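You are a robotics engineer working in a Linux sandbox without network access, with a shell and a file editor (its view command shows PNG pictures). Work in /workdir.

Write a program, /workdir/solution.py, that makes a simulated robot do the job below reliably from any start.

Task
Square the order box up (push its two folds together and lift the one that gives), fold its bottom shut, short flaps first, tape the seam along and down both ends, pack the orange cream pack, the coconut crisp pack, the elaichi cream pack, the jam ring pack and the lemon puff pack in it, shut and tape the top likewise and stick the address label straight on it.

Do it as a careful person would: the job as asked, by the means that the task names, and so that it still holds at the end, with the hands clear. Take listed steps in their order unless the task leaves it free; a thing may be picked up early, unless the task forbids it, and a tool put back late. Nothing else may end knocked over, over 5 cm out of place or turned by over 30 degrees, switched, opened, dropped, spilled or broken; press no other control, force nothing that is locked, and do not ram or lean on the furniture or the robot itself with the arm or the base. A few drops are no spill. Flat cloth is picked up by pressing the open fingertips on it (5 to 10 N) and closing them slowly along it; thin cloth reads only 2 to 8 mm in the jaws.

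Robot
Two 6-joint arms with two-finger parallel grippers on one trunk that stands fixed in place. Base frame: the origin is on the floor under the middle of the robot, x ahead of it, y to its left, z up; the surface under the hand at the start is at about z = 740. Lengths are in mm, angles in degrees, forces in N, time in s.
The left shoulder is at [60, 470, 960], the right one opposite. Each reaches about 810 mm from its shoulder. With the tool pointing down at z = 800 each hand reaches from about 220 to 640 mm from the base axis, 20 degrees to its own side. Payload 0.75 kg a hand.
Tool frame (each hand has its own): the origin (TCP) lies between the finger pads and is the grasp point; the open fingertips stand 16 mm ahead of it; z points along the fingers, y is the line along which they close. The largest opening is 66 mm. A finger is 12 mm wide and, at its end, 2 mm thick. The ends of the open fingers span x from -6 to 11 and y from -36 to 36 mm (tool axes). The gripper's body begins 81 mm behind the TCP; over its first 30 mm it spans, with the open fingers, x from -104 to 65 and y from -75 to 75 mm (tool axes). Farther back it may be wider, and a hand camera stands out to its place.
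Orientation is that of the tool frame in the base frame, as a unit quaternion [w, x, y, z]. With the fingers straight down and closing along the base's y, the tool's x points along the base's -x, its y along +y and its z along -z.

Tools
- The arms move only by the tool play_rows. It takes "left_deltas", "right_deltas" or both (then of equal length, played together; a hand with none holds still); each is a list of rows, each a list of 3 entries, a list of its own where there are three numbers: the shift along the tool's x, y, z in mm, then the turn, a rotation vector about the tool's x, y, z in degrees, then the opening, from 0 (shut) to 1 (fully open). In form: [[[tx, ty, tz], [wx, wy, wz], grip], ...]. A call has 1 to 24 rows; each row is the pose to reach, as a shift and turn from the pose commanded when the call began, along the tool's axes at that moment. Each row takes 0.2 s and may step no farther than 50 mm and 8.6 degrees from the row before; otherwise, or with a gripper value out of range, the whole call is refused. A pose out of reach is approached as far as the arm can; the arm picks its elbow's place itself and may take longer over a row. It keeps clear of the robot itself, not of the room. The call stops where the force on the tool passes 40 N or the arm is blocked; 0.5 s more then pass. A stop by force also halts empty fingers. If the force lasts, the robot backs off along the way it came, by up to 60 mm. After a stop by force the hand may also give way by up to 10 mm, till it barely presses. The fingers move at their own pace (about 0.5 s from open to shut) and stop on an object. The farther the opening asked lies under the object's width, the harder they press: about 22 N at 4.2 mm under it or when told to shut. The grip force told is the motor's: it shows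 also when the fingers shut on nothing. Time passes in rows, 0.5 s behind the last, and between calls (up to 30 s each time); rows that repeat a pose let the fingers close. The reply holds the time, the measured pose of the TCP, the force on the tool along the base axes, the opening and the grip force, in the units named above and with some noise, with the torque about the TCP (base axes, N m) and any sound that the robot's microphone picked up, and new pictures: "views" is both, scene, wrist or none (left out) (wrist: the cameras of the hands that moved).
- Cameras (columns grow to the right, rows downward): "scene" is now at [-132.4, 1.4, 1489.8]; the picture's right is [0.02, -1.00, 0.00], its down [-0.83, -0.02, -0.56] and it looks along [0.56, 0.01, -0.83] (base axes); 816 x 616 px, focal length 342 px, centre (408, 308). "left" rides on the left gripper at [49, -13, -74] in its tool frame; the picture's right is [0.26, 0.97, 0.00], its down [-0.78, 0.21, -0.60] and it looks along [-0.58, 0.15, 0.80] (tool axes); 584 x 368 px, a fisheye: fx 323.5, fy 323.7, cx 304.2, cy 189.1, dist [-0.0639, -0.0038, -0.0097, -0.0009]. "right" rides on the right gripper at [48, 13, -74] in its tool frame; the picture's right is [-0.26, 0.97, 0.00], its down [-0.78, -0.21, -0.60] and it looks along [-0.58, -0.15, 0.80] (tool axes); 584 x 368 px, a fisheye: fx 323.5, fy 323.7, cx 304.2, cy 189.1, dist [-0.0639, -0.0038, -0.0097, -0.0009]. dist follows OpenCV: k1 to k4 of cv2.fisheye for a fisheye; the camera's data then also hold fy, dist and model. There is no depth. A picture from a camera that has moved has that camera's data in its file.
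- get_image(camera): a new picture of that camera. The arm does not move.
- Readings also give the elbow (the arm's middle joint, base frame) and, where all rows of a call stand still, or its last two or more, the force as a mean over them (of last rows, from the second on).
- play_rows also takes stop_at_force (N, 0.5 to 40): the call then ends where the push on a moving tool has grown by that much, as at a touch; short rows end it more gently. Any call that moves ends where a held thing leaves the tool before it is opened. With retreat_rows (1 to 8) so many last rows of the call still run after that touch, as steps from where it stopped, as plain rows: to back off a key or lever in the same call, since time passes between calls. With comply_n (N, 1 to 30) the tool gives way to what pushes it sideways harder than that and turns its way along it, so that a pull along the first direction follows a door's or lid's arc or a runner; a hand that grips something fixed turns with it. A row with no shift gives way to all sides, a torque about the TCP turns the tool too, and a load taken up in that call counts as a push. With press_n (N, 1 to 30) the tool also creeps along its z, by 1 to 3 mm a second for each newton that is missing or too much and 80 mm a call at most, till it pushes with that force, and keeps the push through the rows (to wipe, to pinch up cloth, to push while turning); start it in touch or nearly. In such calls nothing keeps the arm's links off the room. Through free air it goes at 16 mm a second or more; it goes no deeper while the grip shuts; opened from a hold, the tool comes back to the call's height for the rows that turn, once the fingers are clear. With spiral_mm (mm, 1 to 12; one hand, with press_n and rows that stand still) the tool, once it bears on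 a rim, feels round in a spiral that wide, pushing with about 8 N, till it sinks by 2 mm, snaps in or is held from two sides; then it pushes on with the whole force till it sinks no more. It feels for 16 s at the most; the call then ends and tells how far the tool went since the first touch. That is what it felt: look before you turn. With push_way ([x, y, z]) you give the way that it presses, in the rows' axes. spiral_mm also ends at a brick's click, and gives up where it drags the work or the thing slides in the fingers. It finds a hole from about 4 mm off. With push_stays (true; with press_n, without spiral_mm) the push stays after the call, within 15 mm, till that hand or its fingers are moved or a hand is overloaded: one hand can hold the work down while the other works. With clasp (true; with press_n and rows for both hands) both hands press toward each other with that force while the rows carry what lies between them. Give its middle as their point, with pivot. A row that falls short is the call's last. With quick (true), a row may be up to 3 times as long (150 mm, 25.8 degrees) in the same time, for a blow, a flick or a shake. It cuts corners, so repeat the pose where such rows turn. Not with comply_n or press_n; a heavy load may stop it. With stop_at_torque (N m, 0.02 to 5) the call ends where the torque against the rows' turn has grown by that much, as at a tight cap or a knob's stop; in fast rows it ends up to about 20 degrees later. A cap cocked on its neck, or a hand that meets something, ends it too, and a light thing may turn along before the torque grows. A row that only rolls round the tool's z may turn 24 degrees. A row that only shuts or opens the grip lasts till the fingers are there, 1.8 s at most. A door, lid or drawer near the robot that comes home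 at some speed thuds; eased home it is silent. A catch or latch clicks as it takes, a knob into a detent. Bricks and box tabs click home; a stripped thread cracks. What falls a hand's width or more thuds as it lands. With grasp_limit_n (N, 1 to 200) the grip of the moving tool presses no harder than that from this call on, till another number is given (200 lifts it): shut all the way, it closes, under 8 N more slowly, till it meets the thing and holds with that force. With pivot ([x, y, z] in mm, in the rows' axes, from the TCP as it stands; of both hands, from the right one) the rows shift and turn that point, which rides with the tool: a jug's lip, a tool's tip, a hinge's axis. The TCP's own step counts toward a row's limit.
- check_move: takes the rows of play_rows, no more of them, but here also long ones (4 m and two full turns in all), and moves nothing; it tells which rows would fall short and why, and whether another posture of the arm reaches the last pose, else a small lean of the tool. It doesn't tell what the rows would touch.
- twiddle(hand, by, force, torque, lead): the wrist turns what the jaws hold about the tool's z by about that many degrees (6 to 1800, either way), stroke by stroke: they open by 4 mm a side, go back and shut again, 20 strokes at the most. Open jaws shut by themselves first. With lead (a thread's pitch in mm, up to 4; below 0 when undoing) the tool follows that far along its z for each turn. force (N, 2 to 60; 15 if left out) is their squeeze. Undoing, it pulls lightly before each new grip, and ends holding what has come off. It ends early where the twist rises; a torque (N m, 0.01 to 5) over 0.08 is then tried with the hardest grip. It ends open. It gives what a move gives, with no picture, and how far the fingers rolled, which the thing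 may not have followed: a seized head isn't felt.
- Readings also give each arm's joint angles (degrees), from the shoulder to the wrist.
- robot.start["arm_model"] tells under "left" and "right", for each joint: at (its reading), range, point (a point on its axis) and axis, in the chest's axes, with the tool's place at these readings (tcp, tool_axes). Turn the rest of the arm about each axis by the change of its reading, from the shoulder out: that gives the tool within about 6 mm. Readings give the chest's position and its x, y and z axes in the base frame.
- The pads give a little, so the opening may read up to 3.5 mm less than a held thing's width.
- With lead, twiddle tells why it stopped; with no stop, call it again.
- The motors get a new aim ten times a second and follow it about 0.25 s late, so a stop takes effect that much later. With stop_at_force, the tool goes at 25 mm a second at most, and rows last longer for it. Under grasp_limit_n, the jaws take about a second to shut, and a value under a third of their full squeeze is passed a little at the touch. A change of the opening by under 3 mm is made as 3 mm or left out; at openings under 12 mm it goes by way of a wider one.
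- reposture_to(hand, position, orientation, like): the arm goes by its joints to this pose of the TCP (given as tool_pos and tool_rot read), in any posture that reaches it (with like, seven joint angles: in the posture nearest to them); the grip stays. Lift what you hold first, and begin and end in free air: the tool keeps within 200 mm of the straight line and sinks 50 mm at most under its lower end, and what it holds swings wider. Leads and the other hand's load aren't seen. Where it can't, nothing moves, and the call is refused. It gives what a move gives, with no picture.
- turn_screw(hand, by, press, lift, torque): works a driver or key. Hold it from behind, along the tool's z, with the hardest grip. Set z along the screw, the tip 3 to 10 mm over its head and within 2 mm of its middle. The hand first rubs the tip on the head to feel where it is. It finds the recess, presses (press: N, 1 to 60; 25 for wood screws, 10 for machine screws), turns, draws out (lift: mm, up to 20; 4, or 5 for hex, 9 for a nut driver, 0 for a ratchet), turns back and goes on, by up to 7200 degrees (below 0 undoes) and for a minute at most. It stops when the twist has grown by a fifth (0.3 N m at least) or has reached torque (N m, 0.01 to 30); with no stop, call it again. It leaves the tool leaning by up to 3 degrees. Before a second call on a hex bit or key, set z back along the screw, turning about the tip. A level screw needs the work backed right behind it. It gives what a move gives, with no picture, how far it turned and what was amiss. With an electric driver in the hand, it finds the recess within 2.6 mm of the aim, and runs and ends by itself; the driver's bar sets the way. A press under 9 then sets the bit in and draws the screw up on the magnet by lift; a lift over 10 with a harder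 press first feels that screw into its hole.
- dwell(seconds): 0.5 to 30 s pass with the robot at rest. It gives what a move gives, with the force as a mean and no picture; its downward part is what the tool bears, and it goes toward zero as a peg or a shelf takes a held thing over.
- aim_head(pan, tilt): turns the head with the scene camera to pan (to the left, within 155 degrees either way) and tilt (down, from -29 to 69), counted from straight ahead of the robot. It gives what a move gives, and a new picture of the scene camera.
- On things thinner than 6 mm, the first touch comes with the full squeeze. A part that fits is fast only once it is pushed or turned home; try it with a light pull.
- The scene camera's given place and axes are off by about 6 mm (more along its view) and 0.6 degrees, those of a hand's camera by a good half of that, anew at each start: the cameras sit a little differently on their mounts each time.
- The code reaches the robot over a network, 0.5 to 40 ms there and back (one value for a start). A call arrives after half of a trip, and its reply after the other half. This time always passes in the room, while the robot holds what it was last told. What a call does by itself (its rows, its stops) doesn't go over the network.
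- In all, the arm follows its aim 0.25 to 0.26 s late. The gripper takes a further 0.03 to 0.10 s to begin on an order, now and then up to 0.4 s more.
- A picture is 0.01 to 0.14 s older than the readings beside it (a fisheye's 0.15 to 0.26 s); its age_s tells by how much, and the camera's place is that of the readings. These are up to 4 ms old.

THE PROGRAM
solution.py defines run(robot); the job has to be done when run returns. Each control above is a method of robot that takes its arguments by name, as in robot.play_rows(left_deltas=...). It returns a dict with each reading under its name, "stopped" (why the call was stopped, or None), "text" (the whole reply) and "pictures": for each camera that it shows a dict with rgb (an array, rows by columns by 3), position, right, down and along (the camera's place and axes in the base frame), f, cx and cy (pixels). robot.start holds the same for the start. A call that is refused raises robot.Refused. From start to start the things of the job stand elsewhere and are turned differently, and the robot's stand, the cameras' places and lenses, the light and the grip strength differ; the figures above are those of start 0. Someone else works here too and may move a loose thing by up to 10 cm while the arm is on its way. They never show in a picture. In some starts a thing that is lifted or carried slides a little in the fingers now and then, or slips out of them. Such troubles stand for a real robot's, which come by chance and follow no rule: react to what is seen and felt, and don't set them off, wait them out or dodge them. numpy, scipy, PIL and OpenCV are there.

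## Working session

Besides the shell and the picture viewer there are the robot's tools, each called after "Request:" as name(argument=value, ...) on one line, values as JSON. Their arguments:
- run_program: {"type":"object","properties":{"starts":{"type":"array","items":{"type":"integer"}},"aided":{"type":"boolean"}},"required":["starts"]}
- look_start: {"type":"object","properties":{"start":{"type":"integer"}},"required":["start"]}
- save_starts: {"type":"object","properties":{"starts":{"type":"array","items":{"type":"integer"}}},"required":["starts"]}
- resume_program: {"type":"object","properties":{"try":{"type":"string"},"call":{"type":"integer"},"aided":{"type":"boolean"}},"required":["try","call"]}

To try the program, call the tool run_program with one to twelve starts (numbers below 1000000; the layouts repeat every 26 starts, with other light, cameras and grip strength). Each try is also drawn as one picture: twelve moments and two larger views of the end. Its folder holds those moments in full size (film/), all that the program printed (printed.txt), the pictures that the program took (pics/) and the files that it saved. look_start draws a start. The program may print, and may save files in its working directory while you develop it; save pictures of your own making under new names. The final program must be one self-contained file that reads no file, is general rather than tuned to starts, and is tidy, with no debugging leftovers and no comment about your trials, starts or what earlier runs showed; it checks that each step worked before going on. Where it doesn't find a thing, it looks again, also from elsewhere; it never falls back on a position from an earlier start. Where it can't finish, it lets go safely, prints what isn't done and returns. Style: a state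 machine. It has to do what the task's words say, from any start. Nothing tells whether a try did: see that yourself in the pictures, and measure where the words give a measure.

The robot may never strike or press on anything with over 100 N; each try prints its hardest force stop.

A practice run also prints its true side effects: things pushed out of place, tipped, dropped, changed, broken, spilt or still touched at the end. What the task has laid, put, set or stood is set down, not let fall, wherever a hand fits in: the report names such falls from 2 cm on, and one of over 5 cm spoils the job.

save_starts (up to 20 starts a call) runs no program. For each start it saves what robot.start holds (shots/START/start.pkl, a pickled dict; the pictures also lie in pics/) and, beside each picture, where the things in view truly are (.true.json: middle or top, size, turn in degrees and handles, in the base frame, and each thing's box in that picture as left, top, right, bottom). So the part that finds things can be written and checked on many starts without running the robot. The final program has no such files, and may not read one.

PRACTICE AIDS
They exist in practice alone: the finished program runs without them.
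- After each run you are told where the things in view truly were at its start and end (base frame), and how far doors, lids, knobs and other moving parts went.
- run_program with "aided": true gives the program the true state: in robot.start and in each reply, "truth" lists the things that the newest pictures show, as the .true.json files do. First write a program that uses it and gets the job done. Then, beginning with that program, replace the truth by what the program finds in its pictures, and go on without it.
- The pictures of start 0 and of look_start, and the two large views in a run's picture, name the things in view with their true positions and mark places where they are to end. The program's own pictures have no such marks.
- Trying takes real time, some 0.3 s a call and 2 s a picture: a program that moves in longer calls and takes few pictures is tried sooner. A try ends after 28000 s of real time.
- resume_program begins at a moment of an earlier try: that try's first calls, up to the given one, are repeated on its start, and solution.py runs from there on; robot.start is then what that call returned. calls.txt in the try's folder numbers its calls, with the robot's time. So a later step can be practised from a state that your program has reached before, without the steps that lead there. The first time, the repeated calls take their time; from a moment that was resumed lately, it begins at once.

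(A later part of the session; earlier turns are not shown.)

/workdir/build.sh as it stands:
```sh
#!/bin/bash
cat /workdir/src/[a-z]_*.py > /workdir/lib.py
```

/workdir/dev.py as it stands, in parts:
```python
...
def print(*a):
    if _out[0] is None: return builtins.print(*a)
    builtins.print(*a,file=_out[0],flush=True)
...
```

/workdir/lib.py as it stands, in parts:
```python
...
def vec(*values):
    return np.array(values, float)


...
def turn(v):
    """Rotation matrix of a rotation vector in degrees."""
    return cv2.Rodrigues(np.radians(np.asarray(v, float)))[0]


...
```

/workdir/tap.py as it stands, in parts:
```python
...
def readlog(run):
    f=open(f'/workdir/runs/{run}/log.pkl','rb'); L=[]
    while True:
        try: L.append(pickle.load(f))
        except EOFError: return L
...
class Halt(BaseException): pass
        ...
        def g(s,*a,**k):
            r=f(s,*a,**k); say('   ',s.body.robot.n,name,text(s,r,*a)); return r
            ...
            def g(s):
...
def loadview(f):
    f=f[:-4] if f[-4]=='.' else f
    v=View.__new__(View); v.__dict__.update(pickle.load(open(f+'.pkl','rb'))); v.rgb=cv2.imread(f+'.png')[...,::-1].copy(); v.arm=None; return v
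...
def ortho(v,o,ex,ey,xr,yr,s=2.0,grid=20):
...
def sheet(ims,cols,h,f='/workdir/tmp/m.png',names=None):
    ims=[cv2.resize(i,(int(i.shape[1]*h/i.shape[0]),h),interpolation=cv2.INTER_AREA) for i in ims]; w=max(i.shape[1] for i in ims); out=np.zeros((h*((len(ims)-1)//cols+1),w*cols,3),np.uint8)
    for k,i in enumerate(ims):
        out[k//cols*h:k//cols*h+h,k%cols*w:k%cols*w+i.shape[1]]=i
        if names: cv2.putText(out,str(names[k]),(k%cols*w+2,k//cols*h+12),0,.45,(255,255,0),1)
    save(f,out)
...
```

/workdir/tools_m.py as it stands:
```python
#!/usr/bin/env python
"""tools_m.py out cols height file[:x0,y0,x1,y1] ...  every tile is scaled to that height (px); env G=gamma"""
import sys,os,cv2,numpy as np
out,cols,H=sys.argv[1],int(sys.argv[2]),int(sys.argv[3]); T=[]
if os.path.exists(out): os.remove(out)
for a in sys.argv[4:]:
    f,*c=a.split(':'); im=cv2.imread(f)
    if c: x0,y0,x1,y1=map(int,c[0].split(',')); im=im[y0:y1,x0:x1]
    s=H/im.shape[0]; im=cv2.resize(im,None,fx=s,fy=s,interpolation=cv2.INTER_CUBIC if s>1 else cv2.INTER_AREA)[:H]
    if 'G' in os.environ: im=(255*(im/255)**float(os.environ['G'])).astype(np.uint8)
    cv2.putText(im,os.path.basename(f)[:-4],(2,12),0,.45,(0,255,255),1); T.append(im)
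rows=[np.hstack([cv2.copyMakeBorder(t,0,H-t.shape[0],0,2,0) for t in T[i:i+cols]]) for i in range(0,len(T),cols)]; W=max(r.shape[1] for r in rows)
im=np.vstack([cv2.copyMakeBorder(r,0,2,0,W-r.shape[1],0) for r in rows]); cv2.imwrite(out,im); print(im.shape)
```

```bash
cd /workdir && ls runs/089_start8 runs/089_start8/film runs/089_start8/p | head -80; cat tmp/droptest.py; cat mk.sh; cat tap.py
```

```text
runs/089_start8:
calls.log
calls.txt
film
film.png
log.pkl
out.txt
p
pics
printed.txt
snap
solution.py

runs/089_start8/film:
00_0s.png
01_40s.png
02_69s.png
03_85s.png
04_117s.png
05_167s.png
06_200s.png
07_233s.png
08_250s.png
09_281s.png
10_297s.png
11_328s.png

runs/089_start8/p:
000_left.png
000_right.png
000_scene.png
001_scene.png
005_scene.pkl
005_scene.png
008_left.pkl
008_left.png
011_left.pkl
011_left.png
014_left.pkl
014_left.png
017_left.pkl
017_left.png
020_left.pkl
020_left.png
023_left.pkl
023_left.png
026_left.pkl
026_left.png
029_left.pkl
029_left.png
033_right.pkl
033_right.png
036_right.pkl
036_right.png
039_right.pkl
039_right.png
042_right.pkl
042_right.png
045_right.pkl
045_right.png
048_right.pkl
048_right.png
051_right.pkl
051_right.png
054_right.pkl
054_right.png
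057_scene.pkl
057_scene.png
059_scene.pkl
059_scene.png
061_scene.pkl
061_scene.png
063_scene.pkl
063_scene.png
065_scene.pkl
065_scene.png
067_scene.pkl
067_scene.png
069_scene.pkl
069_scene.png
import sys; sys.path.insert(0,"/workdir")
from tap import *
import tap
def run(robot):
    job=dev(robot,until='square_up'); UNTIL[0]=None
    rnd,left=inject(robot,{('gun','turn_gun'):0.0},99)
    job.expect(Box(*TAPE_SITE,BOTTOM_UP,bottom=SHUT)); body=job.body; arm=job.right
    drops=0
    for k in range(12):
        say('== cycle',k,body.robot.n)
        try:
            job.take_gun()
            if drops==4: job.put_gun(GUN_PARK); job.rest(arm); break
            drops+=1; job.gun_hangs=True
            st=[(vec(530, -450, 925), turn(Z * yaw) @ frame(-Z, Y)) for yaw in (GUN_PARK.yaw, job.box.yaw - 270)]
            for p,R in st: travel(body,arm,arm.solve(p,R,vec(0,0,90,0,90,0)))
            q=arm.solve(*job.roller(-165,50,-15)[:2],vec(0,0,90,0,90,0)); q=find_way(body,arm,q)[0]; f=rnd.uniform(.3,1); start=arm.goal_q
            for part in (f/2,f): body.swing(arm,start+(q-start)*part)
            body.grip(arm,.5); body.grip(arm,0); say('  !! DROP',body.robot.n,f'{f:.2f}',I(arm.pose[0])); raise Trouble('dropped')
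        except Trouble as e:
            import traceback
            say('  !!',body.robot.n,e,'/'.join(f'{t.name}:{t.lineno}' for t in traceback.extract_tb(e.__traceback__) if t.filename.endswith('lib.py'))); job.withdraw()
        except Exception:
            import traceback; say(traceback.format_exc()[-1200:]); break
    say('END',body.robot.n)
#!/bin/bash
# mk.sh "args of dev()" -> writes the dev solution.py
./build.sh; printf 'import sys; sys.path.insert(0,"/workdir")\nfrom tap import *\n%b\ndef run(robot): dev(robot,%s)\n' "$2" "$1" > /workdir/solution.py
"""development tap around the robot: log, pictures, truth, snapshots"""
import os,sys,pickle,builtins,time
os.environ.setdefault('OMP_NUM_THREADS','1')
from lib import *
np.set_printoptions(precision=1,suppress=True,linewidth=220)
_out=[None]
def say(*a):
    builtins.print(*a,file=_out[0] or sys.stdout,flush=True)
class Tap:
    def __init__(s,robot,n=0):
        _out[0]=open('out.txt','w'); s.robot=robot; s.Refused=robot.Refused; s.start=robot.start; s.n=n; s.truth={}; s.now={}; s.log=open('log.pkl','wb'); s.take('start',{},robot.start)
    def take(s,name,k,r):
        if r.get('truth'): s.now={t['name'].replace('order box ',''):t for t in r['truth']}; s.truth.update(s.now)
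        for c,d in (r.get('pictures') or {}).items():
            os.makedirs('p',exist_ok=True); cv2.imwrite(f'p/{s.n:03d}_{c}.png',d['rgb'][...,::-1])
        s.reply=r; s.t=r.get('time',getattr(s,'t',0) if 't' in s.__dict__ else 0)
        rr={a:b for a,b in r.items() if a not in('pictures','text')}; rr['pictures']={c:{a:b for a,b in d.items() if a!='rgb'} for c,d in (r.get('pictures') or {}).items()}
        pickle.dump(dict(n=s.n,name=name,k=k,r=rr),s.log); s.log.flush()
    def __getattr__(s,name):
        def f(**k):
            try: r=getattr(s.robot,name)(**k)
            except s.Refused as e: say('REFUSED',name,e,I(k.get('like',[]))); raise
            s.n+=1; s.take(name,k,r); return r
        return f
def readlog(run):
    f=open(f'/workdir/runs/{run}/log.pkl','rb'); L=[]
    while True:
        try: L.append(pickle.load(f))
        except EOFError: return L
SHOWQ=[False]
def I(v): return '('+' '.join(str(int(round(x))) for x in v)+')'
def armstr(a):
    p,R=a.pose; return f'{a.name[0].upper()}{I(p)} lag{I(a.lag)} push{I(a.felt)} F{I(a.force)} o{a.opening:.0f}'+(f' q{I(a.q)}' if SHOWQ[0] else '')
def extra(r):
    return {k:v for k,v in r.items() if k not in('text','pictures','truth','time','stopped','taken','arm_model') and not k.startswith(('left_','right_','chest','head')) and 'joints allow' not in k and 'stops so' not in k} or ''
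VERB=[True]
_calls=[None]
def note(*a):
    if _calls[0] is None: _calls[0]=open('calls.log','w')
    builtins.print(*a,file=_calls[0],flush=True)
def where():
    import traceback
    return '/'.join(f'{t.name}:{t.lineno}' for t in traceback.extract_stack() if t.filename.endswith('lib.py') and t.name not in('run','move','go','both','_play','call','travel','reach','swing','<listcomp>','grip'))[-70:]
JOB=[None]
def tbox(job):
    try:
        b,e=truth_box(job.body.robot.now,job.box); return (bs(b) if b else '')+(f' e{e:.0f}' if 5<e<99 else '')+(f" tilt{job.body.robot.now['order box']['tilt']:.0f}" if 'order box' in job.body.robot.now and b and b.roll==90 else '')
    except Exception as x: return 'box?'
def tthing(job,key):
    for n,t in job.body.robot.now.items():
        if key in n and 'tray' not in n and 'feeder' not in n: return f"{I(t.get('centre') or t.get('middle') or t.get('top'))} yaw{t.get('yaw',0):.1f} tilt{t.get('tilt',0):.0f}"
    return '?'
def troller(job):
    """the true roller in the true box's frame (along, across, over the lid)"""
    try:
        T=job.body.robot.now; g=[t for n,t in T.items() if 'gun' in n][0]; b=truth_box(T,job.box)[0]; c=np.array(g['centre']); h=np.array(g['handles'][0])
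        A=job.right.pose[1]@gun_in_hand(*job.gun_seat)[1]; want=unit(h-c); have=A@unit(vec(-93,-17.5,0)); A=turn(np.degrees(np.cross(have,want)))@A
        return 'TR'+I((c+A@ROLLER-b.lid)@turn(Z*b.yaw))+f' box({b.x:.0f} {b.y:.0f} {b.yaw:.0f})'
    except Exception as x: return 'TR?'
def tseat(job):
    try:
        g=[t for n,t in job.body.robot.now.items() if 'gun' in n][0]; c=np.array(g['centre']); h=np.array(g['handles'][0]); p,R=job.right.pose; A=R@gun_in_hand(35,0,0,0)[1]
        for _ in range(3): A=turn(np.degrees(np.cross(A@unit(vec(-93,-17.5,0)),unit(h-c))))@A
        u=(R.T@A)[:,0]; return I([np.degrees(np.arctan2(u[2],-u[0])),*(A.T@(c-p)-GUN_GRASP)])+f'tw{np.degrees(np.arcsin(u[1])):.0f}'
    except Exception: return '?'
def save_job(job,state):
    t=job.body.robot; e=job.__dict__.pop('edges',None); job.body.robot=None; os.makedirs('snap',exist_ok=True)
    pickle.dump((job,state),open(f'snap/{t.n}.pkl','wb')); job.body.robot=t; job.edges=e
class Halt(BaseException): pass
UNTIL=[None]; MAXTROUBLE=[99]
STATES=[]
def _wrap():
    import lib,functools
    play,swing,look=Body._play,Body.swing,Body.look
    def _play(s,plans):
        try: play(s,plans)
        finally: note(s.robot.n,where(),' | '.join(armstr(a) for a in plans),(s.robot.reply['stopped'] or '')[:90],extra(s.robot.reply),(troller(JOB[0]) if JOB[0].right.holds=='gun' else tbox(JOB[0])) if JOB[0] and s.robot.now else '')
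    def _swing(s,arm,q,*a,**k):
        try: swing(s,arm,q,*a,**k)
        finally: note(s.robot.n,where(),'swing',arm.name[0].upper()+I(arm.pose[0]),'q'+I(arm.q),(s.robot.reply['stopped'] or '')[:90],extra(s.robot.reply))
    def _look(s,arm=None):
        v=look(s,arm); v.n=s.robot.n; d={k:x for k,x in v.__dict__.items() if k not in('rgb','arm')}; d['name']=arm.name if arm else 'scene'; d['truth']=s.robot.now
        os.makedirs('p',exist_ok=True)
        if JOB[0]: d['box']=JOB[0].box
        pickle.dump(d,open(f'p/{v.n:03d}_{d["name"]}.pkl','wb')); note(v.n,where(),'look',d['name'])
        return v
    Body._play,Body.swing,Body.look=_play,_swing,_look
    lib.print=lambda *a:(say('  !!',JOB[0].body.robot.n,*a),builtins.print(*a))
    def after(name,text):
        f=getattr(Job,name)
        @functools.wraps(f)
        def g(s,*a,**k):
            r=f(s,*a,**k); say('   ',s.body.robot.n,name,text(s,r,*a)); return r
        setattr(Job,name,g)
    fp=lib.fit_place
    def fit_place(view,shape,place,*a):
        r=fp(view,shape,place,*a)
        if JOB[0] and getattr(view,'arm',None) and not DRY[0]: say('     ',JOB[0].body.robot.n,'fit',shape[0][0],I(r[0].p),f'{r[0].yaw:.0f} share {r[1]:.2f} off',I((r[0].p-place.p)@place.axes))
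        return r
    lib.fit_place=fit_place
    after('see_box',lambda s,r,*a:f'{bs(s.box)} c{s.edges.clarity(s.box):.2f} T{tbox(s)}' if not DRY[0] else '')
    after('see_flaps',lambda s,r,*a:f'{bs(s.box)} T{tbox(s)}')
    after('see_shear',lambda s,r,*a:f'{bs(s.box)}')
    after('see_gun',lambda s,r:f'{I(s.gun.p)} {s.gun.yaw:.1f} T{tthing(s,"gun")}')
    after('see_pack',lambda s,r,n:f'{n} {I(r.p)} {r.yaw:.1f} T{tthing(s,n)}')
    after('see_gun_in_hand',lambda s,r:f'seat{s.gun_seat} T{tseat(s)} {I((s.right.pose[0]+s.right.pose[1]@s.right.contact-s.box.lid)@turn(Z*s.box.yaw))} {troller(s)}')
    after('gun_sag',lambda s,r,*a:f'{r:.0f} T{tseat(s)}')
    after('see_roller',lambda s,r:f'seat{s.gun_seat} T{tseat(s)} {I((s.right.pose[0]+s.right.pose[1]@s.right.contact-s.box.lid)@turn(Z*s.box.yaw))} {troller(s)}')
    after('roll_tape',lambda s,r,*a:f'{I(a[-1])} {r} rips {s.body.heard.count("rip")} {s.body.heard.count("snap")*"SNAP"} {armstr(s.right)} {troller(s)}')
    for name in Job.STATES if hasattr(Job,'STATES') else [n for n,f in vars(Job).items() if callable(f) and f.__code__.co_firstlineno>=Job.survey.__code__.co_firstlineno and f.__code__.co_argcount==1 and ('return self.' in __import__('inspect').getsource(f) or n=='return_gun') and not n.startswith('see_')]:
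        def make(f,name):
            @functools.wraps(f)
            def g(s):
                key=(name,len(s.to_do)); s.tries[key]-=1; save_job(s,name); s.tries[key]+=1
                say(f'== {s.body.robot.n} {name} try{s.attempt} t={s.body.robot.t:.0f} real={time.time()-T0:.0f}',tbox(s) if s.body.robot.now else '')
                if UNTIL[0] and UNTIL[0](s,name): raise Halt
                try: return f(s)
                except Trouble as e:
                    import traceback
                    say('  !! at','/'.join(f'{t.name}:{t.lineno}' for t in traceback.extract_tb(e.__traceback__) if t.filename.endswith('lib.py')))
                    MAXTROUBLE[0]-=1
                    if MAXTROUBLE[0]<0: say('  !!',s.body.robot.n,e); raise Halt
                    raise
            return g
        setattr(Job,name,make(getattr(Job,name),name)); STATES.append(name)
DRY=[False]; T0=time.time()
_wrap()
def dev(robot,run=None,n=0,until=None,troubles=99,state=None,before=None):
    """runs the job, from a snapshot if one is named"""
    if run:
        job,name=pickle.load(open(f'/workdir/runs/{run}/snap/{n}.pkl','rb')); job.body.robot=Tap(robot,n)
    else: job,name=Job(Tap(robot)),None
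    if not hasattr(job,'bare'): job.bare=[up_first_end, onto_seam, along_seam, down_last_end]
    JOB[0]=job; MAXTROUBLE[0]=troubles
    UNTIL[0]=(lambda s,name:name==until) if isinstance(until,str) else until
    name=state or name
    try:
        if before: before(job)
        job.run(name and getattr(job,name))
    except Halt:
        say('HALT',job.body.robot.n)
        if not DRY[0]: job.body.look()
    except Exception:
        import traceback; say(traceback.format_exc()[-1500:])
    say('END',job.body.robot.n,f't={job.body.robot.t:.0f} real={time.time()-T0:.0f}')
    return job
def loadview(f):
    f=f[:-4] if f[-4]=='.' else f
    v=View.__new__(View); v.__dict__.update(pickle.load(open(f+'.pkl','rb'))); v.rgb=cv2.imread(f+'.png')[...,::-1].copy(); v.arm=None; return v
def angles(b):
    T=b.robot.now
    say('   ANG',' '.join(f"{''.join(w[0] for w in n.split())}={t['now']:.3g}" for n,t in sorted(T.items()) if 'now' in t),'| box',*[T.get('order box',{}).get(k) for k in('centre','yaw','tilt')])
def tell(b,*names):
    for n,t in b.robot.now.items():
        if any(k in n for k in names): say('   T',n,{k:v for k,v in t.items() if k not in('name','box','moves','shut_open')})
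def save(f,im): cv2.imwrite(f,np.ascontiguousarray(im[...,::-1]))
def tip(p,R,g=None,f=None): return (p-TIP*R[:,2],R,g,f)
def lookpose(arm,target,direction,dist,up=Z):
    s=-arm.side; cam=vec(48.5,13*s,-74); al=unit([-0.58,-0.15*s,0.8]); dn=unit([-0.78,-0.21*s,-0.6])
    R=frame(direction,up)@frame(al,dn).T
    return np.array(target)-unit(direction)*dist-R@cam,R
def best(arm,p,R):
    qs=[q for q in postures(arm.shoulder,p,R) if joint_room(q)>4]
    if not qs: raise Trouble(f'no posture {p}')
    return max(qs,key=lambda q:q[4])
def ortho(v,o,ex,ey,xr,yr,s=2.0,grid=20):
    xs=np.arange(xr[0],xr[1],1/s); ys=np.arange(yr[0],yr[1],1/s)
    u=v.pixel(o+xs[None,:,None]*ex+ys[:,None,None]*ey).astype(np.float32); im=cv2.remap(v.rgb,u[...,0],u[...,1],cv2.INTER_CUBIC)
    if grid:
        gx=range(int(np.ceil(xr[0]/grid))*grid,int(xr[1]),grid); gy=range(int(np.ceil(yr[0]/grid))*grid,int(yr[1]),grid)
        for x in gx:
            for y in gy: cv2.circle(im,(int((x-xr[0])*s),int((y-yr[0])*s)),1,(0,255,255),-1)
            if x%(2*grid)==0: cv2.putText(im,str(x),(int((x-xr[0])*s)-8,10),0,0.35,(0,255,255),1)
        for y in gy:
            if y%(2*grid)==0: cv2.putText(im,str(y),(0,int((y-yr[0])*s)+4),0,0.35,(0,255,255),1)
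    return im
FRONT=[1]
def true_box(b,T=None):
    """centre and axes (length, width, height) of the squared box from the truth"""
    T=T or b.robot.now; P=[];Q=[]
    S={'front':vec(0,-1,0),'back':vec(0,1,0),'left':vec(1,0,0),'right':vec(-1,0,0)}
    for n,t in T.items():
        w=n.split(); c=t.get('centre') or t.get('middle')
        if n=='order box': w=['front','wall']
        if w[0] not in S or c is None: continue
        s=S[w[0]]; long=s[1]!=0; p=s*(92 if long else 132)
        if w[-1]=='flap':
            a=t['now']; u=Z*(1 if w[1]=='top' else -1); p=s*(90 if long else 130)+u*(53 if long else 49)+46*(u*cosd(a)-s*sind(a))+2*(s*cosd(a)+u*sind(a))
        P.append(p); Q.append(c)
        if n=='order box' and len([m for m in T if 'wall' in m or 'flap' in m])<4 and abs(c[2]-795)<20 and t['tilt']<5:
            u=turn(Z*t['yaw'])[:,0]*FRONT[0]; P+=[p+X*100,p-X*100,p+Z*50]; Q+=[np.array(c)+u*100,np.array(c)-u*100,np.array(c)+Z*50]
    P=np.array(P); Q=np.array(Q,float); u,_,vt=np.linalg.svd((Q-Q.mean(0)).T@(P-P.mean(0))); R=u@np.diag([1,1,np.linalg.det(u@vt)])@vt
    p=Q.mean(0)-R@P.mean(0); return p,R,np.abs(P@R.T+p-Q).max()
def boxstr(b):
    T=b.robot.now
    try: p,R,e=true_box(b); s=f'box{I(p)} l{heading(R[:,0]):.0f}/{np.degrees(np.arcsin(R[2,0])):.0f} w/{np.degrees(np.arcsin(R[2,1])):.0f} h/{np.degrees(np.arcsin(R[2,2])):.0f} e{e:.0f}'
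    except Exception as x: s='box?'
    return s+' '+' '.join(f"{''.join(w[0] for w in n.split())}={t['now']:.0f}" for n,t in sorted(T.items()) if 'now' in t and (abs(t['now'])>1.5) and n!='back wall')
def show(b,t='',*arms): say(b.robot.n,t,*[armstr(a) for a in arms],boxstr(b))
def truth_box(T,old=None):
    """Box record from a truth dict"""
    T={n.replace('order box ',''):t for n,t in T.items()}; N=('front','left','back','right')
    sh=[T[k]['now'] if k!='back wall' else 180-T[k]['now'] for k in('left wall','right wall','back wall') if k in T]
    fl={e:tuple(T.get(f'{n} {e} flap',{}).get('now',getattr(old,e)[i] if old else 0) for i,n in enumerate(N)) for e in('bottom','top')}
    sh=sh[0] if sh else (old.shear if old else 90); best=None
    for roll in(0,90,180,270):
        m=Box(0,0,0,roll,sh,**fl); P=[];Q=[]
        for i,n in enumerate(N):
            for k,j in((f'{n} wall' if i else 'order box',i),(f'{n} bottom flap',4+2*i),(f'{n} top flap',5+2*i)):
                if k in T: P.append(m.panels[j].mean(0)); Q.append(T[k].get('centre') or T[k]['middle'])
        if len(P)<2: return None,99
        P=np.array(P); Q=np.array(Q,float); a=(P-P.mean(0))[:,:2]@[1,1j]; c=(Q-Q.mean(0))[:,:2]@[1,1j]; yaw=np.degrees(np.angle((c*a.conj()).sum()))
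        R=turn(Z*yaw); t=Q.mean(0)-R@P.mean(0); e=np.abs(P@R.T+t*(1,1,0)-Q).max()
        if best is None or e<best[1]: best=(replace(m,x=t[0],y=t[1],yaw=yaw),e)
    return best
def bs(b): return f'[{b.x:.1f} {b.y:.1f} yaw{b.yaw:.1f} r{b.roll} s{b.shear:.0f} b{I(b.bottom)} t{I(b.top)}]' if b else 'None'
def draw_box(v,box,s=3,col=(0,255,255)):
    u=v.pixel(box.panels.reshape(-1,3)); a=np.maximum(u.min(0).astype(int)-15,0); c=u.max(0).astype(int)+15
    im=cv2.resize(v.rgb[a[1]:c[1],a[0]:c[0]],None,fx=s,fy=s,interpolation=cv2.INTER_CUBIC)
    for p in (v.pixel(box.edges(v.p).mean(1))-a+.5)*s-.5: cv2.circle(im,tuple(np.rint(p).astype(int).tolist()),1,col,-1)
    return im
def sheet(ims,cols,h,f='/workdir/tmp/m.png',names=None):
    ims=[cv2.resize(i,(int(i.shape[1]*h/i.shape[0]),h),interpolation=cv2.INTER_AREA) for i in ims]; w=max(i.shape[1] for i in ims); out=np.zeros((h*((len(ims)-1)//cols+1),w*cols,3),np.uint8)
    for k,i in enumerate(ims):
        out[k//cols*h:k//cols*h+h,k%cols*w:k%cols*w+i.shape[1]]=i
        if names: cv2.putText(out,str(names[k]),(k%cols*w+2,k//cols*h+12),0,.45,(255,255,0),1)
    save(f,out)
def view010(s):
    L=readlog(f'010_start{s}'); e=[e for e in L if e['n']==2][0]['r']; d=dict(e['pictures']['scene']); d['rgb']=cv2.imread(f'/workdir/runs/010_start{s}/p/002_scene.png')[...,::-1].copy()
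    v=View(d); v.truth={t['name']:t for t in e['truth']}; return v
def view010(s):
    d=pickle.load(open(f'/workdir/runs/010_start{s}/p/002_scene.pkl','rb')); d['rgb']=cv2.imread(f'/workdir/runs/010_start{s}/p/002_scene.png')[...,::-1].copy()
    v=View(d); v.arm=None; v.truth={t['name']:t for t in pickle.load(open(f'/workdir/runs/010_start{s}/log.pkl','rb'))[-1]['r']['truth']}; return v
def tgun(job):
    for n,t in job.body.robot.now.items():
        if 'gun' in n: return f"T{I(t['centre'])} h{I(t['handles'][0])} yaw{heading(np.subtract(t['centre'],t['handles'][0])):.0f} tilt{t.get('tilt')}"
    return 'T?'
def _wrap2():
    import lib
    ff=lib.fit_fallen_gun
    def g(views,handle):
        p,R=ff(views,handle); say('   ',JOB[0].body.robot.n,'fallen gun: rough',I(handle.p),f'{handle.yaw:.0f} fit',I(p),'h',I(p+R@HANDLE),f'tilt {np.degrees(np.arccos(R[2,2])):.0f}',tgun(JOB[0])); return p,R
    lib.fit_fallen_gun=g
    fg=lib.find_gun
    def h(view,*a):
        r=fg(view,*a); say('   ',JOB[0].body.robot.n,'find_gun',r and f'{I(r.p)} {r.yaw:.0f}',tgun(JOB[0])) if JOB[0] and not DRY[0] else 0; return r
    lib.find_gun=h
    pb=Job.pack_in_box
    def k(s,name,*a):
        r=pb(s,name,*a); say('   ',s.body.robot.n,'pack_in_box',name,r and f'{I(r.p)} {r.yaw:.0f}','T'+tthing(s,name)); return r
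    Job.pack_in_box=k
    bs_=Job.see_from_both_sides
    def m(s,what,*a):
        r=bs_(s,what,*a); say('   ',s.body.robot.n,'both sides',what,I(r[0].p),f'{r[0].yaw:.0f}','T'+tthing(s,what[4:])); return r
    Job.see_from_both_sides=m
_wrap2()
def inject(robot,chance,limit=1):
    """dev only: lets the held thing fall now and then. chance: {(holds, name in stack): probability a call}"""
    import traceback
    rnd=np.random.default_rng(int(os.getcwd().split('/')[-1].replace('_start',''))); left={k:limit for k in chance}
    swing,play=Body.swing,Body._play
    def due(arm):
        K=[t.name for t in traceback.extract_stack()]
        for k,p in chance.items():
            if arm.holds==k[0] and k[1] in K and left[k] and arm.opening>(12 if k[0]=='gun' else 39) and rnd.uniform()<p: left[k]-=1; return True
    def drop(s,arm):
        g=arm.grip; rows=[[[0,0,0],[0,0,0],v] for v in (min(1,(arm.opening+6)/66),)*3+(g,)*4]
        s.call('play_rows',**{arm.name+'_deltas':rows}); say('  !! DROP',s.robot.n,arm.holds,I(arm.pose[0]),where()); raise Trouble('dropped on purpose')
    def _swing(s,arm,q,*a,**k):
        if due(arm): swing(s,arm,arm.goal_q+(q-arm.goal_q)*rnd.uniform(.1,1)); drop(s,arm)
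        swing(s,arm,q,*a,**k)
    def _play(s,plans):
        arm=next(iter(plans))
        if len(plans)==1 and arm.holds=='pack' and due(arm): play(s,{arm:plans[arm][:1+rnd.integers(len(plans[arm]))]}); drop(s,arm)
        play(s,plans)
    Body.swing,Body._play=_swing,_play
    return rnd,left
```

```bash
cd /workdir && for s in 1 6 8 9; do echo "--- $s"; grep -E "^==|!!|END|fallen|both" runs/089_start$s/out.txt | head -14; done; ./tools_m.py tmp/m.png 4 380 runs/089_start1/film/11*.png runs/089_start6/film/11*.png runs/089_start8/film/11*.png runs/089_start9/film/11*.png
```

```text
--- 1
== 0 survey try0 t=0 real=0 [420.6 104.1 yaw95.7 r90 s2 b(0 0 0 0) t(0 0 0 0)] tilt0
== 73 park_gun try0 t=78 real=61 
== 111 square_up try0 t=115 real=81 
END 113 t=117 real=82
== cycle 0 113
  !! DROP 140 0.90 (587 -267 1152)
  !! 140 dropped 
== cycle 1 142
    160 both sides the tape gun (707 -704 727) 0 T(629 -482 767) yaw161.0 tilt176
    160 fallen gun: rough (707 -704 727) 0 fit (766 -726 728) h (695 -696 783) tilt 126 T(629 -482 767) h(712 -529 761) yaw150 tilt176
  !! 161 the tape gun is out of reach take_gun:1512/fetch_gun:1567
== cycle 2 168
    183 both sides the tape gun (712 -532 778) 162 T(629 -482 767) yaw161.0 tilt176
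    183 fallen gun: rough (712 -532 778) 162 fit (676 -492 657) h (715 -529 734) tilt 101 T(629 -482 767) h(712 -529 761) yaw150 tilt176
--- 6
== 0 survey try0 t=0 real=0 [422.0 193.0 yaw91.6 r90 s2 b(0 0 0 0) t(0 0 0 0)] tilt0
== 73 park_gun try0 t=78 real=59 
== 109 square_up try0 t=113 real=77 
END 111 t=114 real=78
== cycle 0 111
  !! DROP 136 0.91 (587 -266 1159)
  !! 136 dropped 
== cycle 1 138
  !! 152 the tape gun is not to be seen from above take_gun:1512/fetch_gun:1551/see_from_both_sides:1400
== cycle 2 157
  !! 168 the tape gun is not to be seen from above take_gun:1512/fetch_gun:1551/see_from_both_sides:1400
== cycle 3 173
  !! 184 the tape gun is not to be seen from above take_gun:1512/fetch_gun:1551/see_from_both_sides:1400
== cycle 4 189
--- 8
== 0 survey try0 t=0 real=0 [454.2 100.7 yaw93.7 r90 s2 b(0 0 0 0) t(0 0 0 0)] tilt0
== 73 park_gun try0 t=78 real=61 
== 109 square_up try0 t=114 real=80 
END 111 t=116 real=81
== cycle 0 111
  !! DROP 136 0.99 (584 -254 1182)
  !! 136 dropped 
== cycle 1 138
  !! 150 the right arm cannot look at [ 842. -408.  778.] take_gun:1512/fetch_gun:1551/see_from_both_sides:1397/peek:680
== cycle 2 156
  !! 165 the right arm cannot look at [ 842. -408.  778.] take_gun:1512/fetch_gun:1551/see_from_both_sides:1397/peek:680
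== cycle 3 171
  !! 180 the right arm cannot look at [ 839. -411.  778.] take_gun:1512/fetch_gun:1551/see_from_both_sides:1397/peek:680
== cycle 4 186
--- 9
== 0 survey try0 t=0 real=0 [462.7 106.5 yaw94.0 r90 s2 b(0 0 0 0) t(0 0 0 0)]
== 73 park_gun try0 t=76 real=59 
== 109 square_up try0 t=110 real=77 
END 111 t=112 real=78
== cycle 0 111
  !! 126 stopped in row 1 (right hand): the force on the tool passed its limit at 40 N (the readings are from after the stop); the commanded pose is now the measured one take_gun:1528/grip:393/go:387/move:365/_play:382
== cycle 1 132
  !! DROP 159 0.87 (588 -272 1146)
  !! 159 dropped 
== cycle 2 161
  !! 168 the right arm cannot look at [ 806. -312.  778.] take_gun:1512/fetch_gun:1551/see_from_both_sides:1397/peek:680
== cycle 3 172
  !! 176 the right arm cannot look at [ 809. -312.  778.] take_gun:1512/fetch_gun:1551/see_from_both_sides:1397/peek:680
== cycle 4 180
(382, 2440, 3)
```

View /workdir/tmp/m.png

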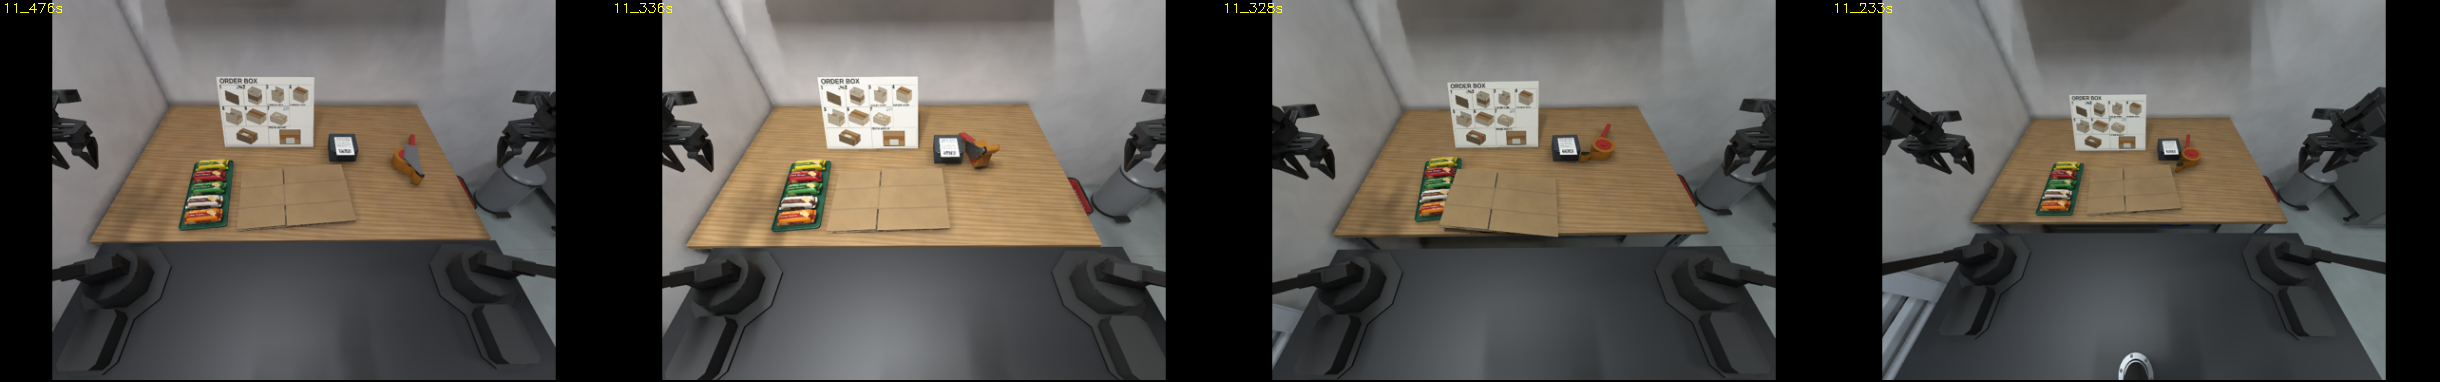

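```bash
cd /workdir && ls runs/089_start1/p | grep png | tail -22 | tr '\n' ' '; echo; ls runs/089_start6/p | grep png | tail -32 | tr '\n' ' '; sed -n 1,162p src/a_geom.py | grep -nE "^def |^class |^[A-Z_, ]+ =" 
```

```text
269_right.png 275_right.png 285_scene.png 287_scene.png 292_right.png 298_right.png 308_scene.png 310_scene.png 315_right.png 321_right.png 331_scene.png 333_scene.png 338_right.png 344_right.png 354_scene.png 356_scene.png 361_right.png 367_right.png 377_scene.png 379_scene.png 384_right.png 390_right.png 
191_scene.png 193_scene.png 197_right.png 200_right.png 207_scene.png 209_scene.png 213_right.png 216_right.png 224_scene.png 226_scene.png 230_right.png 233_right.png 241_scene.png 243_scene.png 247_right.png 250_right.png 258_scene.png 260_scene.png 264_right.png 267_right.png 275_scene.png 277_scene.png 281_right.png 284_right.png 292_scene.png 294_scene.png 298_right.png 301_right.png 309_scene.png 311_scene.png 315_right.png 318_right.png 12:X, Y, Z = np.eye(3)
13:TABLE = 740.0
16:class Trouble(Exception):
22:def vec(*values):
26:def unit(v):
30:def sind(a):
34:def cosd(a):
38:def wrap(a, period=360.0):
42:def heading(v):
46:def turn(v):
51:def turn_of(R):
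55:def frame(z, y):
62:def from_quat(q):
66:def to_quat(R):
74:UPPER_ARM, FOREARM, HAND, ELBOW_CRANK = 305.9, 300.0, 200.0, 11.25
75:JOINT_LOW = vec(-175, -104, 2, -175, -105, -175)
76:JOINT_HIGH = vec(175, 70, 178, 175, 126, 175)
79:def chain(shoulder, q):
87:    R = np.column_stack([-hand[:, 2], hand[:, 1], hand[:, 0]])
93:def jacobian(shoulder, q, at):
99:def postures(shoulder, p, R):
109:    M = fore.T @ np.column_stack([R[:, 2], R[:, 1], -R[:, 0]])
115:def joint_room(q):
122:class View:
```

```bash
cd /workdir && ./tools_m.py tmp/m.png 3 400 runs/089_start1/p/269_right.png runs/089_start1/p/275_right.png runs/089_start1/p/285_scene.png:470,170,660,320 runs/089_start6/p/197_right.png runs/089_start6/p/200_right.png runs/089_start6/p/207_scene.png:400,170,590,320; sed -n 118,162p src/a_geom.py
```

```text
(804, 1783, 3)


# ----------------------------------------------------------------- cameras

class View:
    """A picture with the pose and the lens of the camera that took it."""

    def __init__(self, picture):
        self.rgb = picture['rgb']
        self.p = np.array(picture['position'], float)
        u, _, vt = np.linalg.svd(np.column_stack([picture['right'], picture['down'], picture['along']]))
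        self.R = u @ vt
        self.focal = vec(picture['f'], picture.get('fy', picture['f']))
        self.centre = vec(picture['cx'], picture['cy'])
        self.dist = picture.get('dist')

    def _stretch(self, angle):
        a2, k = angle * angle, self.dist
        return 1 + a2 * (k[0] + a2 * (k[1] + a2 * (k[2] + a2 * k[3])))

    def pixel(self, points):
        q = (np.asarray(points, float) - self.p) @ self.R
        if self.dist is None:
            return q[..., :2] / np.maximum(q[..., 2:], 1.0) * self.focal + self.centre
        r = np.hypot(q[..., 0], q[..., 1]) + 1e-9
        angle = np.arctan2(r, q[..., 2])
        scale = angle * self._stretch(np.minimum(angle, 1.15)) / r
        return q[..., :2] * scale[..., None] * self.focal + self.centre

    def ray(self, pixels):
        m = (np.asarray(pixels, float) - self.centre) / self.focal
        if self.dist is None:
            q = np.concatenate([m, np.ones_like(m[..., :1])], -1)
        else:
            r = np.linalg.norm(m, axis=-1, keepdims=True) + 1e-9
            angle = r
            for _ in range(10):
                angle = r / self._stretch(np.minimum(angle, 1.15))
            q = np.concatenate([m / r * np.sin(angle), np.cos(angle)], -1)
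        q = q @ self.R.T
        return q / np.linalg.norm(q, axis=-1, keepdims=True)

    def on_level(self, pixels, z):
        d = self.ray(pixels)
        return self.p + d * (z - self.p[2]) / d[..., 2:]
```

View /workdir/tmp/m.png

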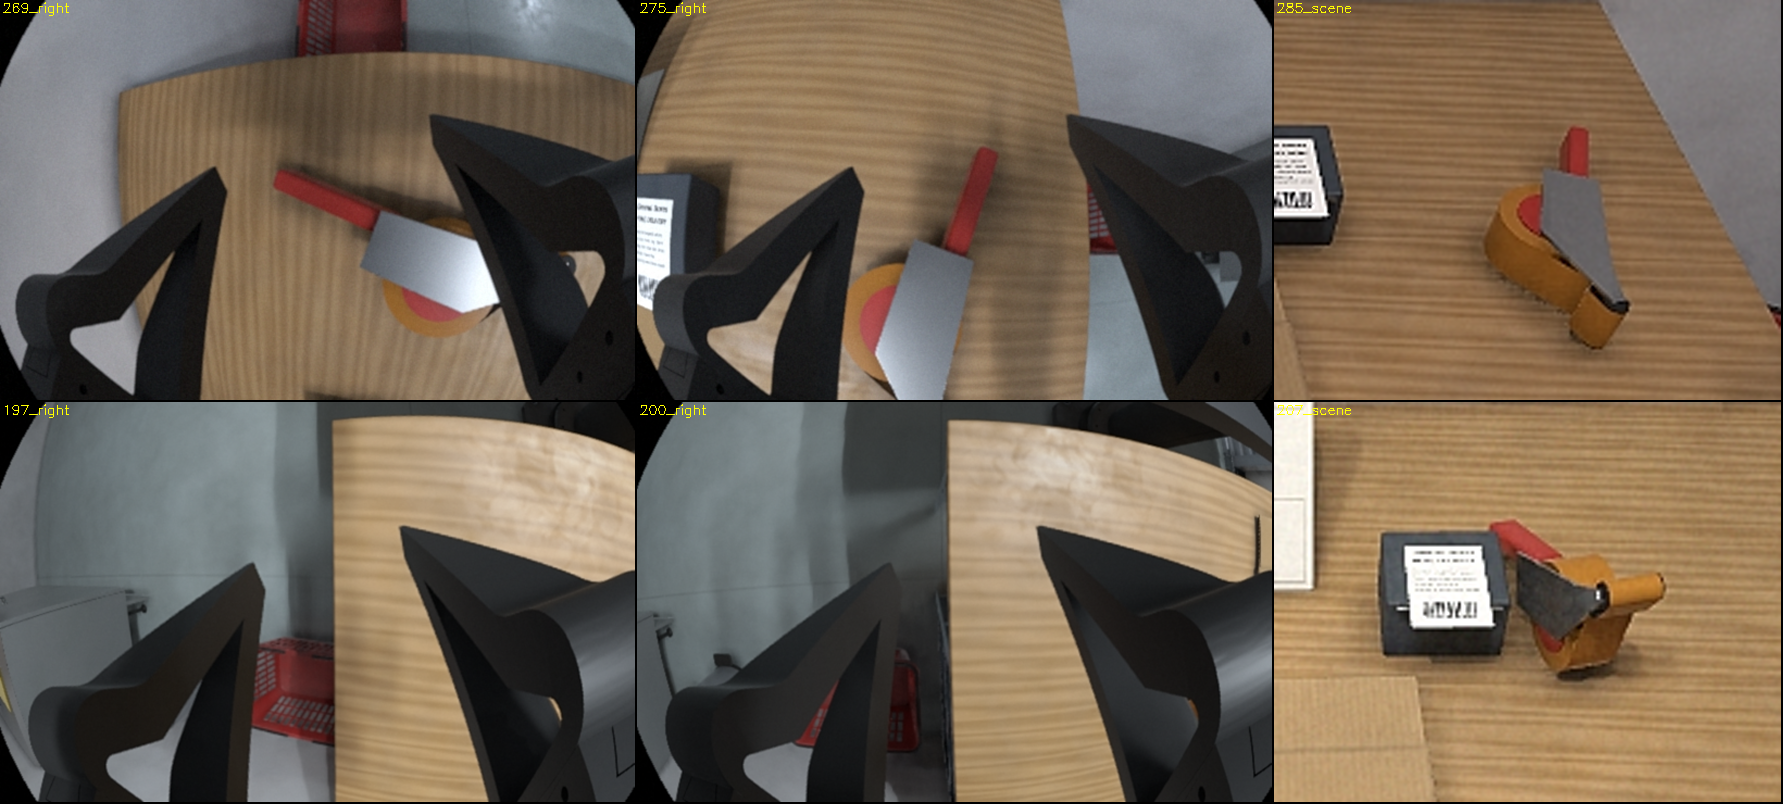

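```bash
cd /workdir && cat > tmp/plate.py <<'E'
import sys; sys.path.insert(0,'/workdir')
from tap import *
ims=[]
for f in ('269_right','275_right','285_scene'):
    v=loadview('runs/089_start1/p/'+f); g=[t for n,t in v.truth.items() if 'gun' in n][0]; print(g)
    c=np.array(g['centre']); A=turn(Z*g['yaw'])@turn(X*180)
    ims.append(ortho(v,c+A@vec(0,0,-28),A[:,0],A[:,1],(-170,180),(-90,90),2.0))
sheet(ims,1,360)
for s,f in ((6,'207_scene'),(8,None),(9,None)):
    import glob
    f=sorted(glob.glob(f'runs/089_start{s}/p/*scene.pkl'))[-1]; v=loadview(f); print([t for n,t in v.truth.items() if 'gun' in n or 'feeder' in n])
E
python tmp/plate.py
```

```text
{'name': 'red tape gun', 'centre': [629.0, -482.0, 767.0], 'size': [307.0, 125.0, 58.0], 'yaw': 161.0, 'tilt': 176, 'foot_top_z': [727.0, 808.0], 'handles': [[712.0, -529.0, 761.0]]}
{'name': 'red tape gun', 'centre': [629.0, -482.0, 767.0], 'size': [307.0, 125.0, 58.0], 'yaw': 161.0, 'tilt': 176, 'foot_top_z': [727.0, 808.0], 'handles': [[712.0, -529.0, 761.0]]}Traceback (most recent call last):
  File "/workdir/tmp/plate.py", line 5, in <module>
    v=loadview('runs/089_start1/p/'+f); g=[t for n,t in v.truth.items() if 'gun' in n][0]; print(g)
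                                          ~~~~~~~~~~~~~~~~~~~~~~~~~~~~~~~~~~~~~~~~~~~~^^^
IndexError: list index out of range
```

View /workdir/tmp/m.png

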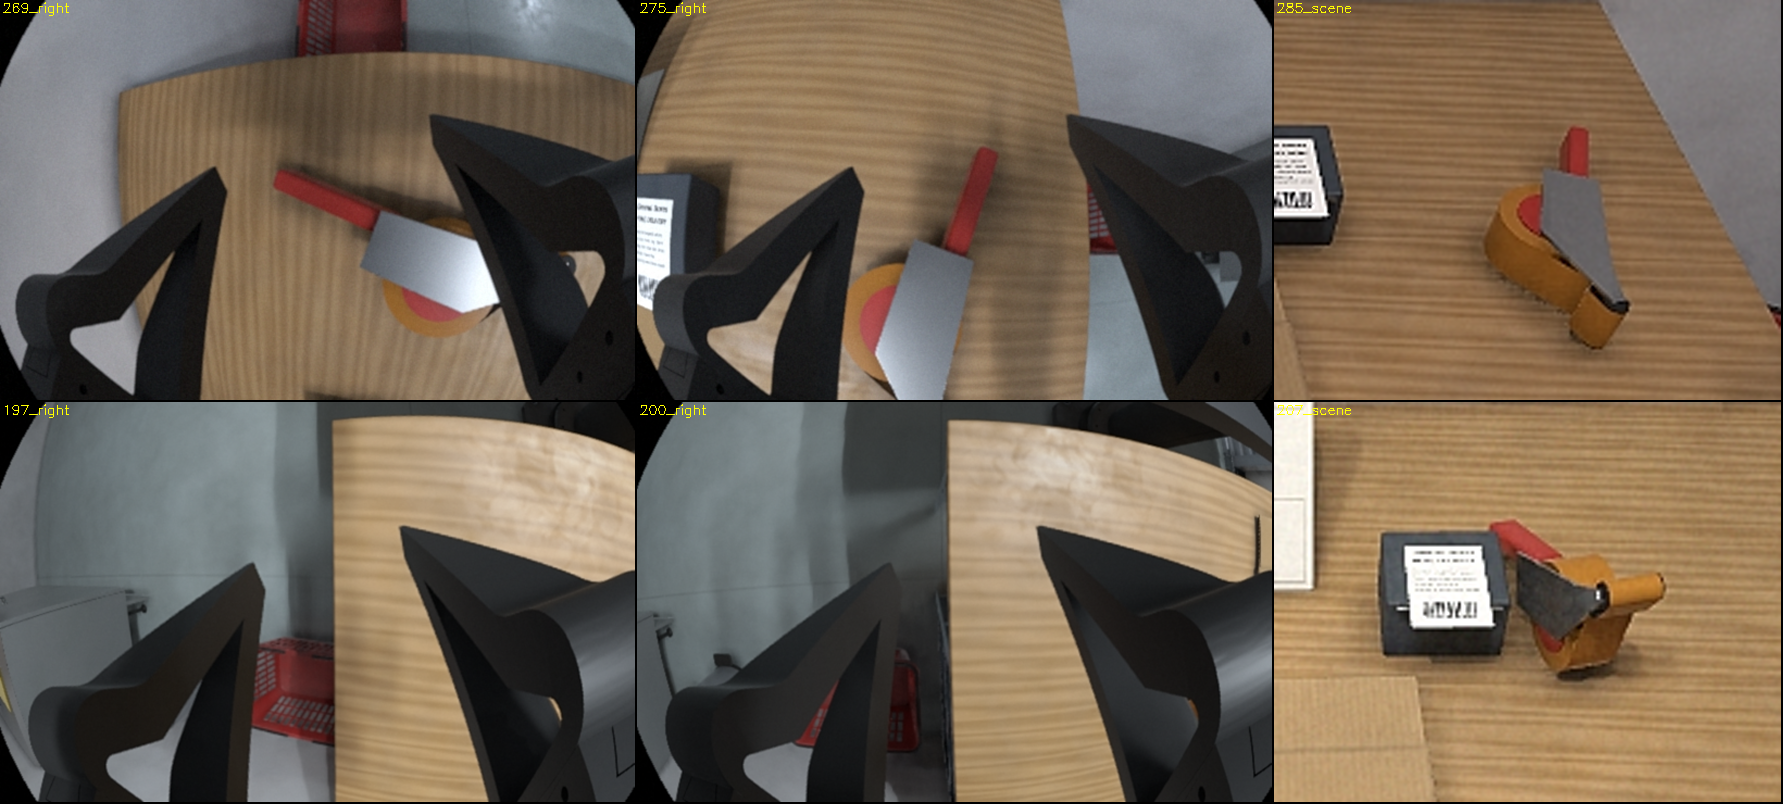

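```bash
cd /workdir && cat > tmp/plate.py <<'E'
import sys; sys.path.insert(0,'/workdir')
from tap import *
ims=[]
for f in ('269_right','275_right','285_scene'):
    v=loadview('runs/089_start1/p/'+f)
    c=vec(629,-482,767); A=turn(Z*161)@turn(X*180)@turn(Y*-3)
    ims.append(ortho(v,c+A@vec(0,0,-28),A[:,0],A[:,1],(-170,180),(-90,90),1.6))
sheet(ims,3,290)
for s in (6,8,9):
    L=readlog(f'089_start{s}'); T={t['name']:t for e in L for t in (e['r'].get('truth') or [])}; print([t for n,t in T.items() if 'gun' in n or 'feeder' in n])
E
python tmp/plate.py
```

```text
[{'name': 'red tape gun', 'centre': [657.0, -255.0, 789.0], 'size': [307.0, 125.0, 58.0], 'yaw': -167.0, 'tilt': 90, 'foot_top_z': [676.0, 903.0], 'handles': [[749.0, -235.0, 772.0]]}, {'name': 'label feeder', 'centre': [663.0, -140.0, 777.0], 'size': [120.0, 118.0, 75.0], 'yaw': -90.0, 'tilt': 0, 'foot_top_z': [740.0, 815.0]}]
[{'name': 'red tape gun', 'centre': [749.0, -378.0, 769.0], 'size': [307.0, 125.0, 58.0], 'yaw': 150.0, 'tilt': 0, 'foot_top_z': [740.0, 798.0], 'handles': [[838.0, -410.0, 769.0]]}, {'name': 'label feeder', 'centre': [706.0, -188.0, 777.0], 'size': [120.0, 118.0, 75.0], 'yaw': -90.0, 'tilt': 0, 'foot_top_z': [740.0, 815.0]}]
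[{'name': 'red tape gun', 'centre': [709.0, -309.0, 769.0], 'size': [307.0, 125.0, 58.0], 'yaw': 166.0, 'tilt': 0, 'foot_top_z': [740.0, 798.0], 'handles': [[803.0, -314.0, 769.0]]}, {'name': 'label feeder', 'centre': [724.0, -191.0, 777.0], 'size': [120.0, 118.0, 75.0], 'yaw': -89.0, 'tilt': 0, 'foot_top_z': [740.0, 815.0]}]
```

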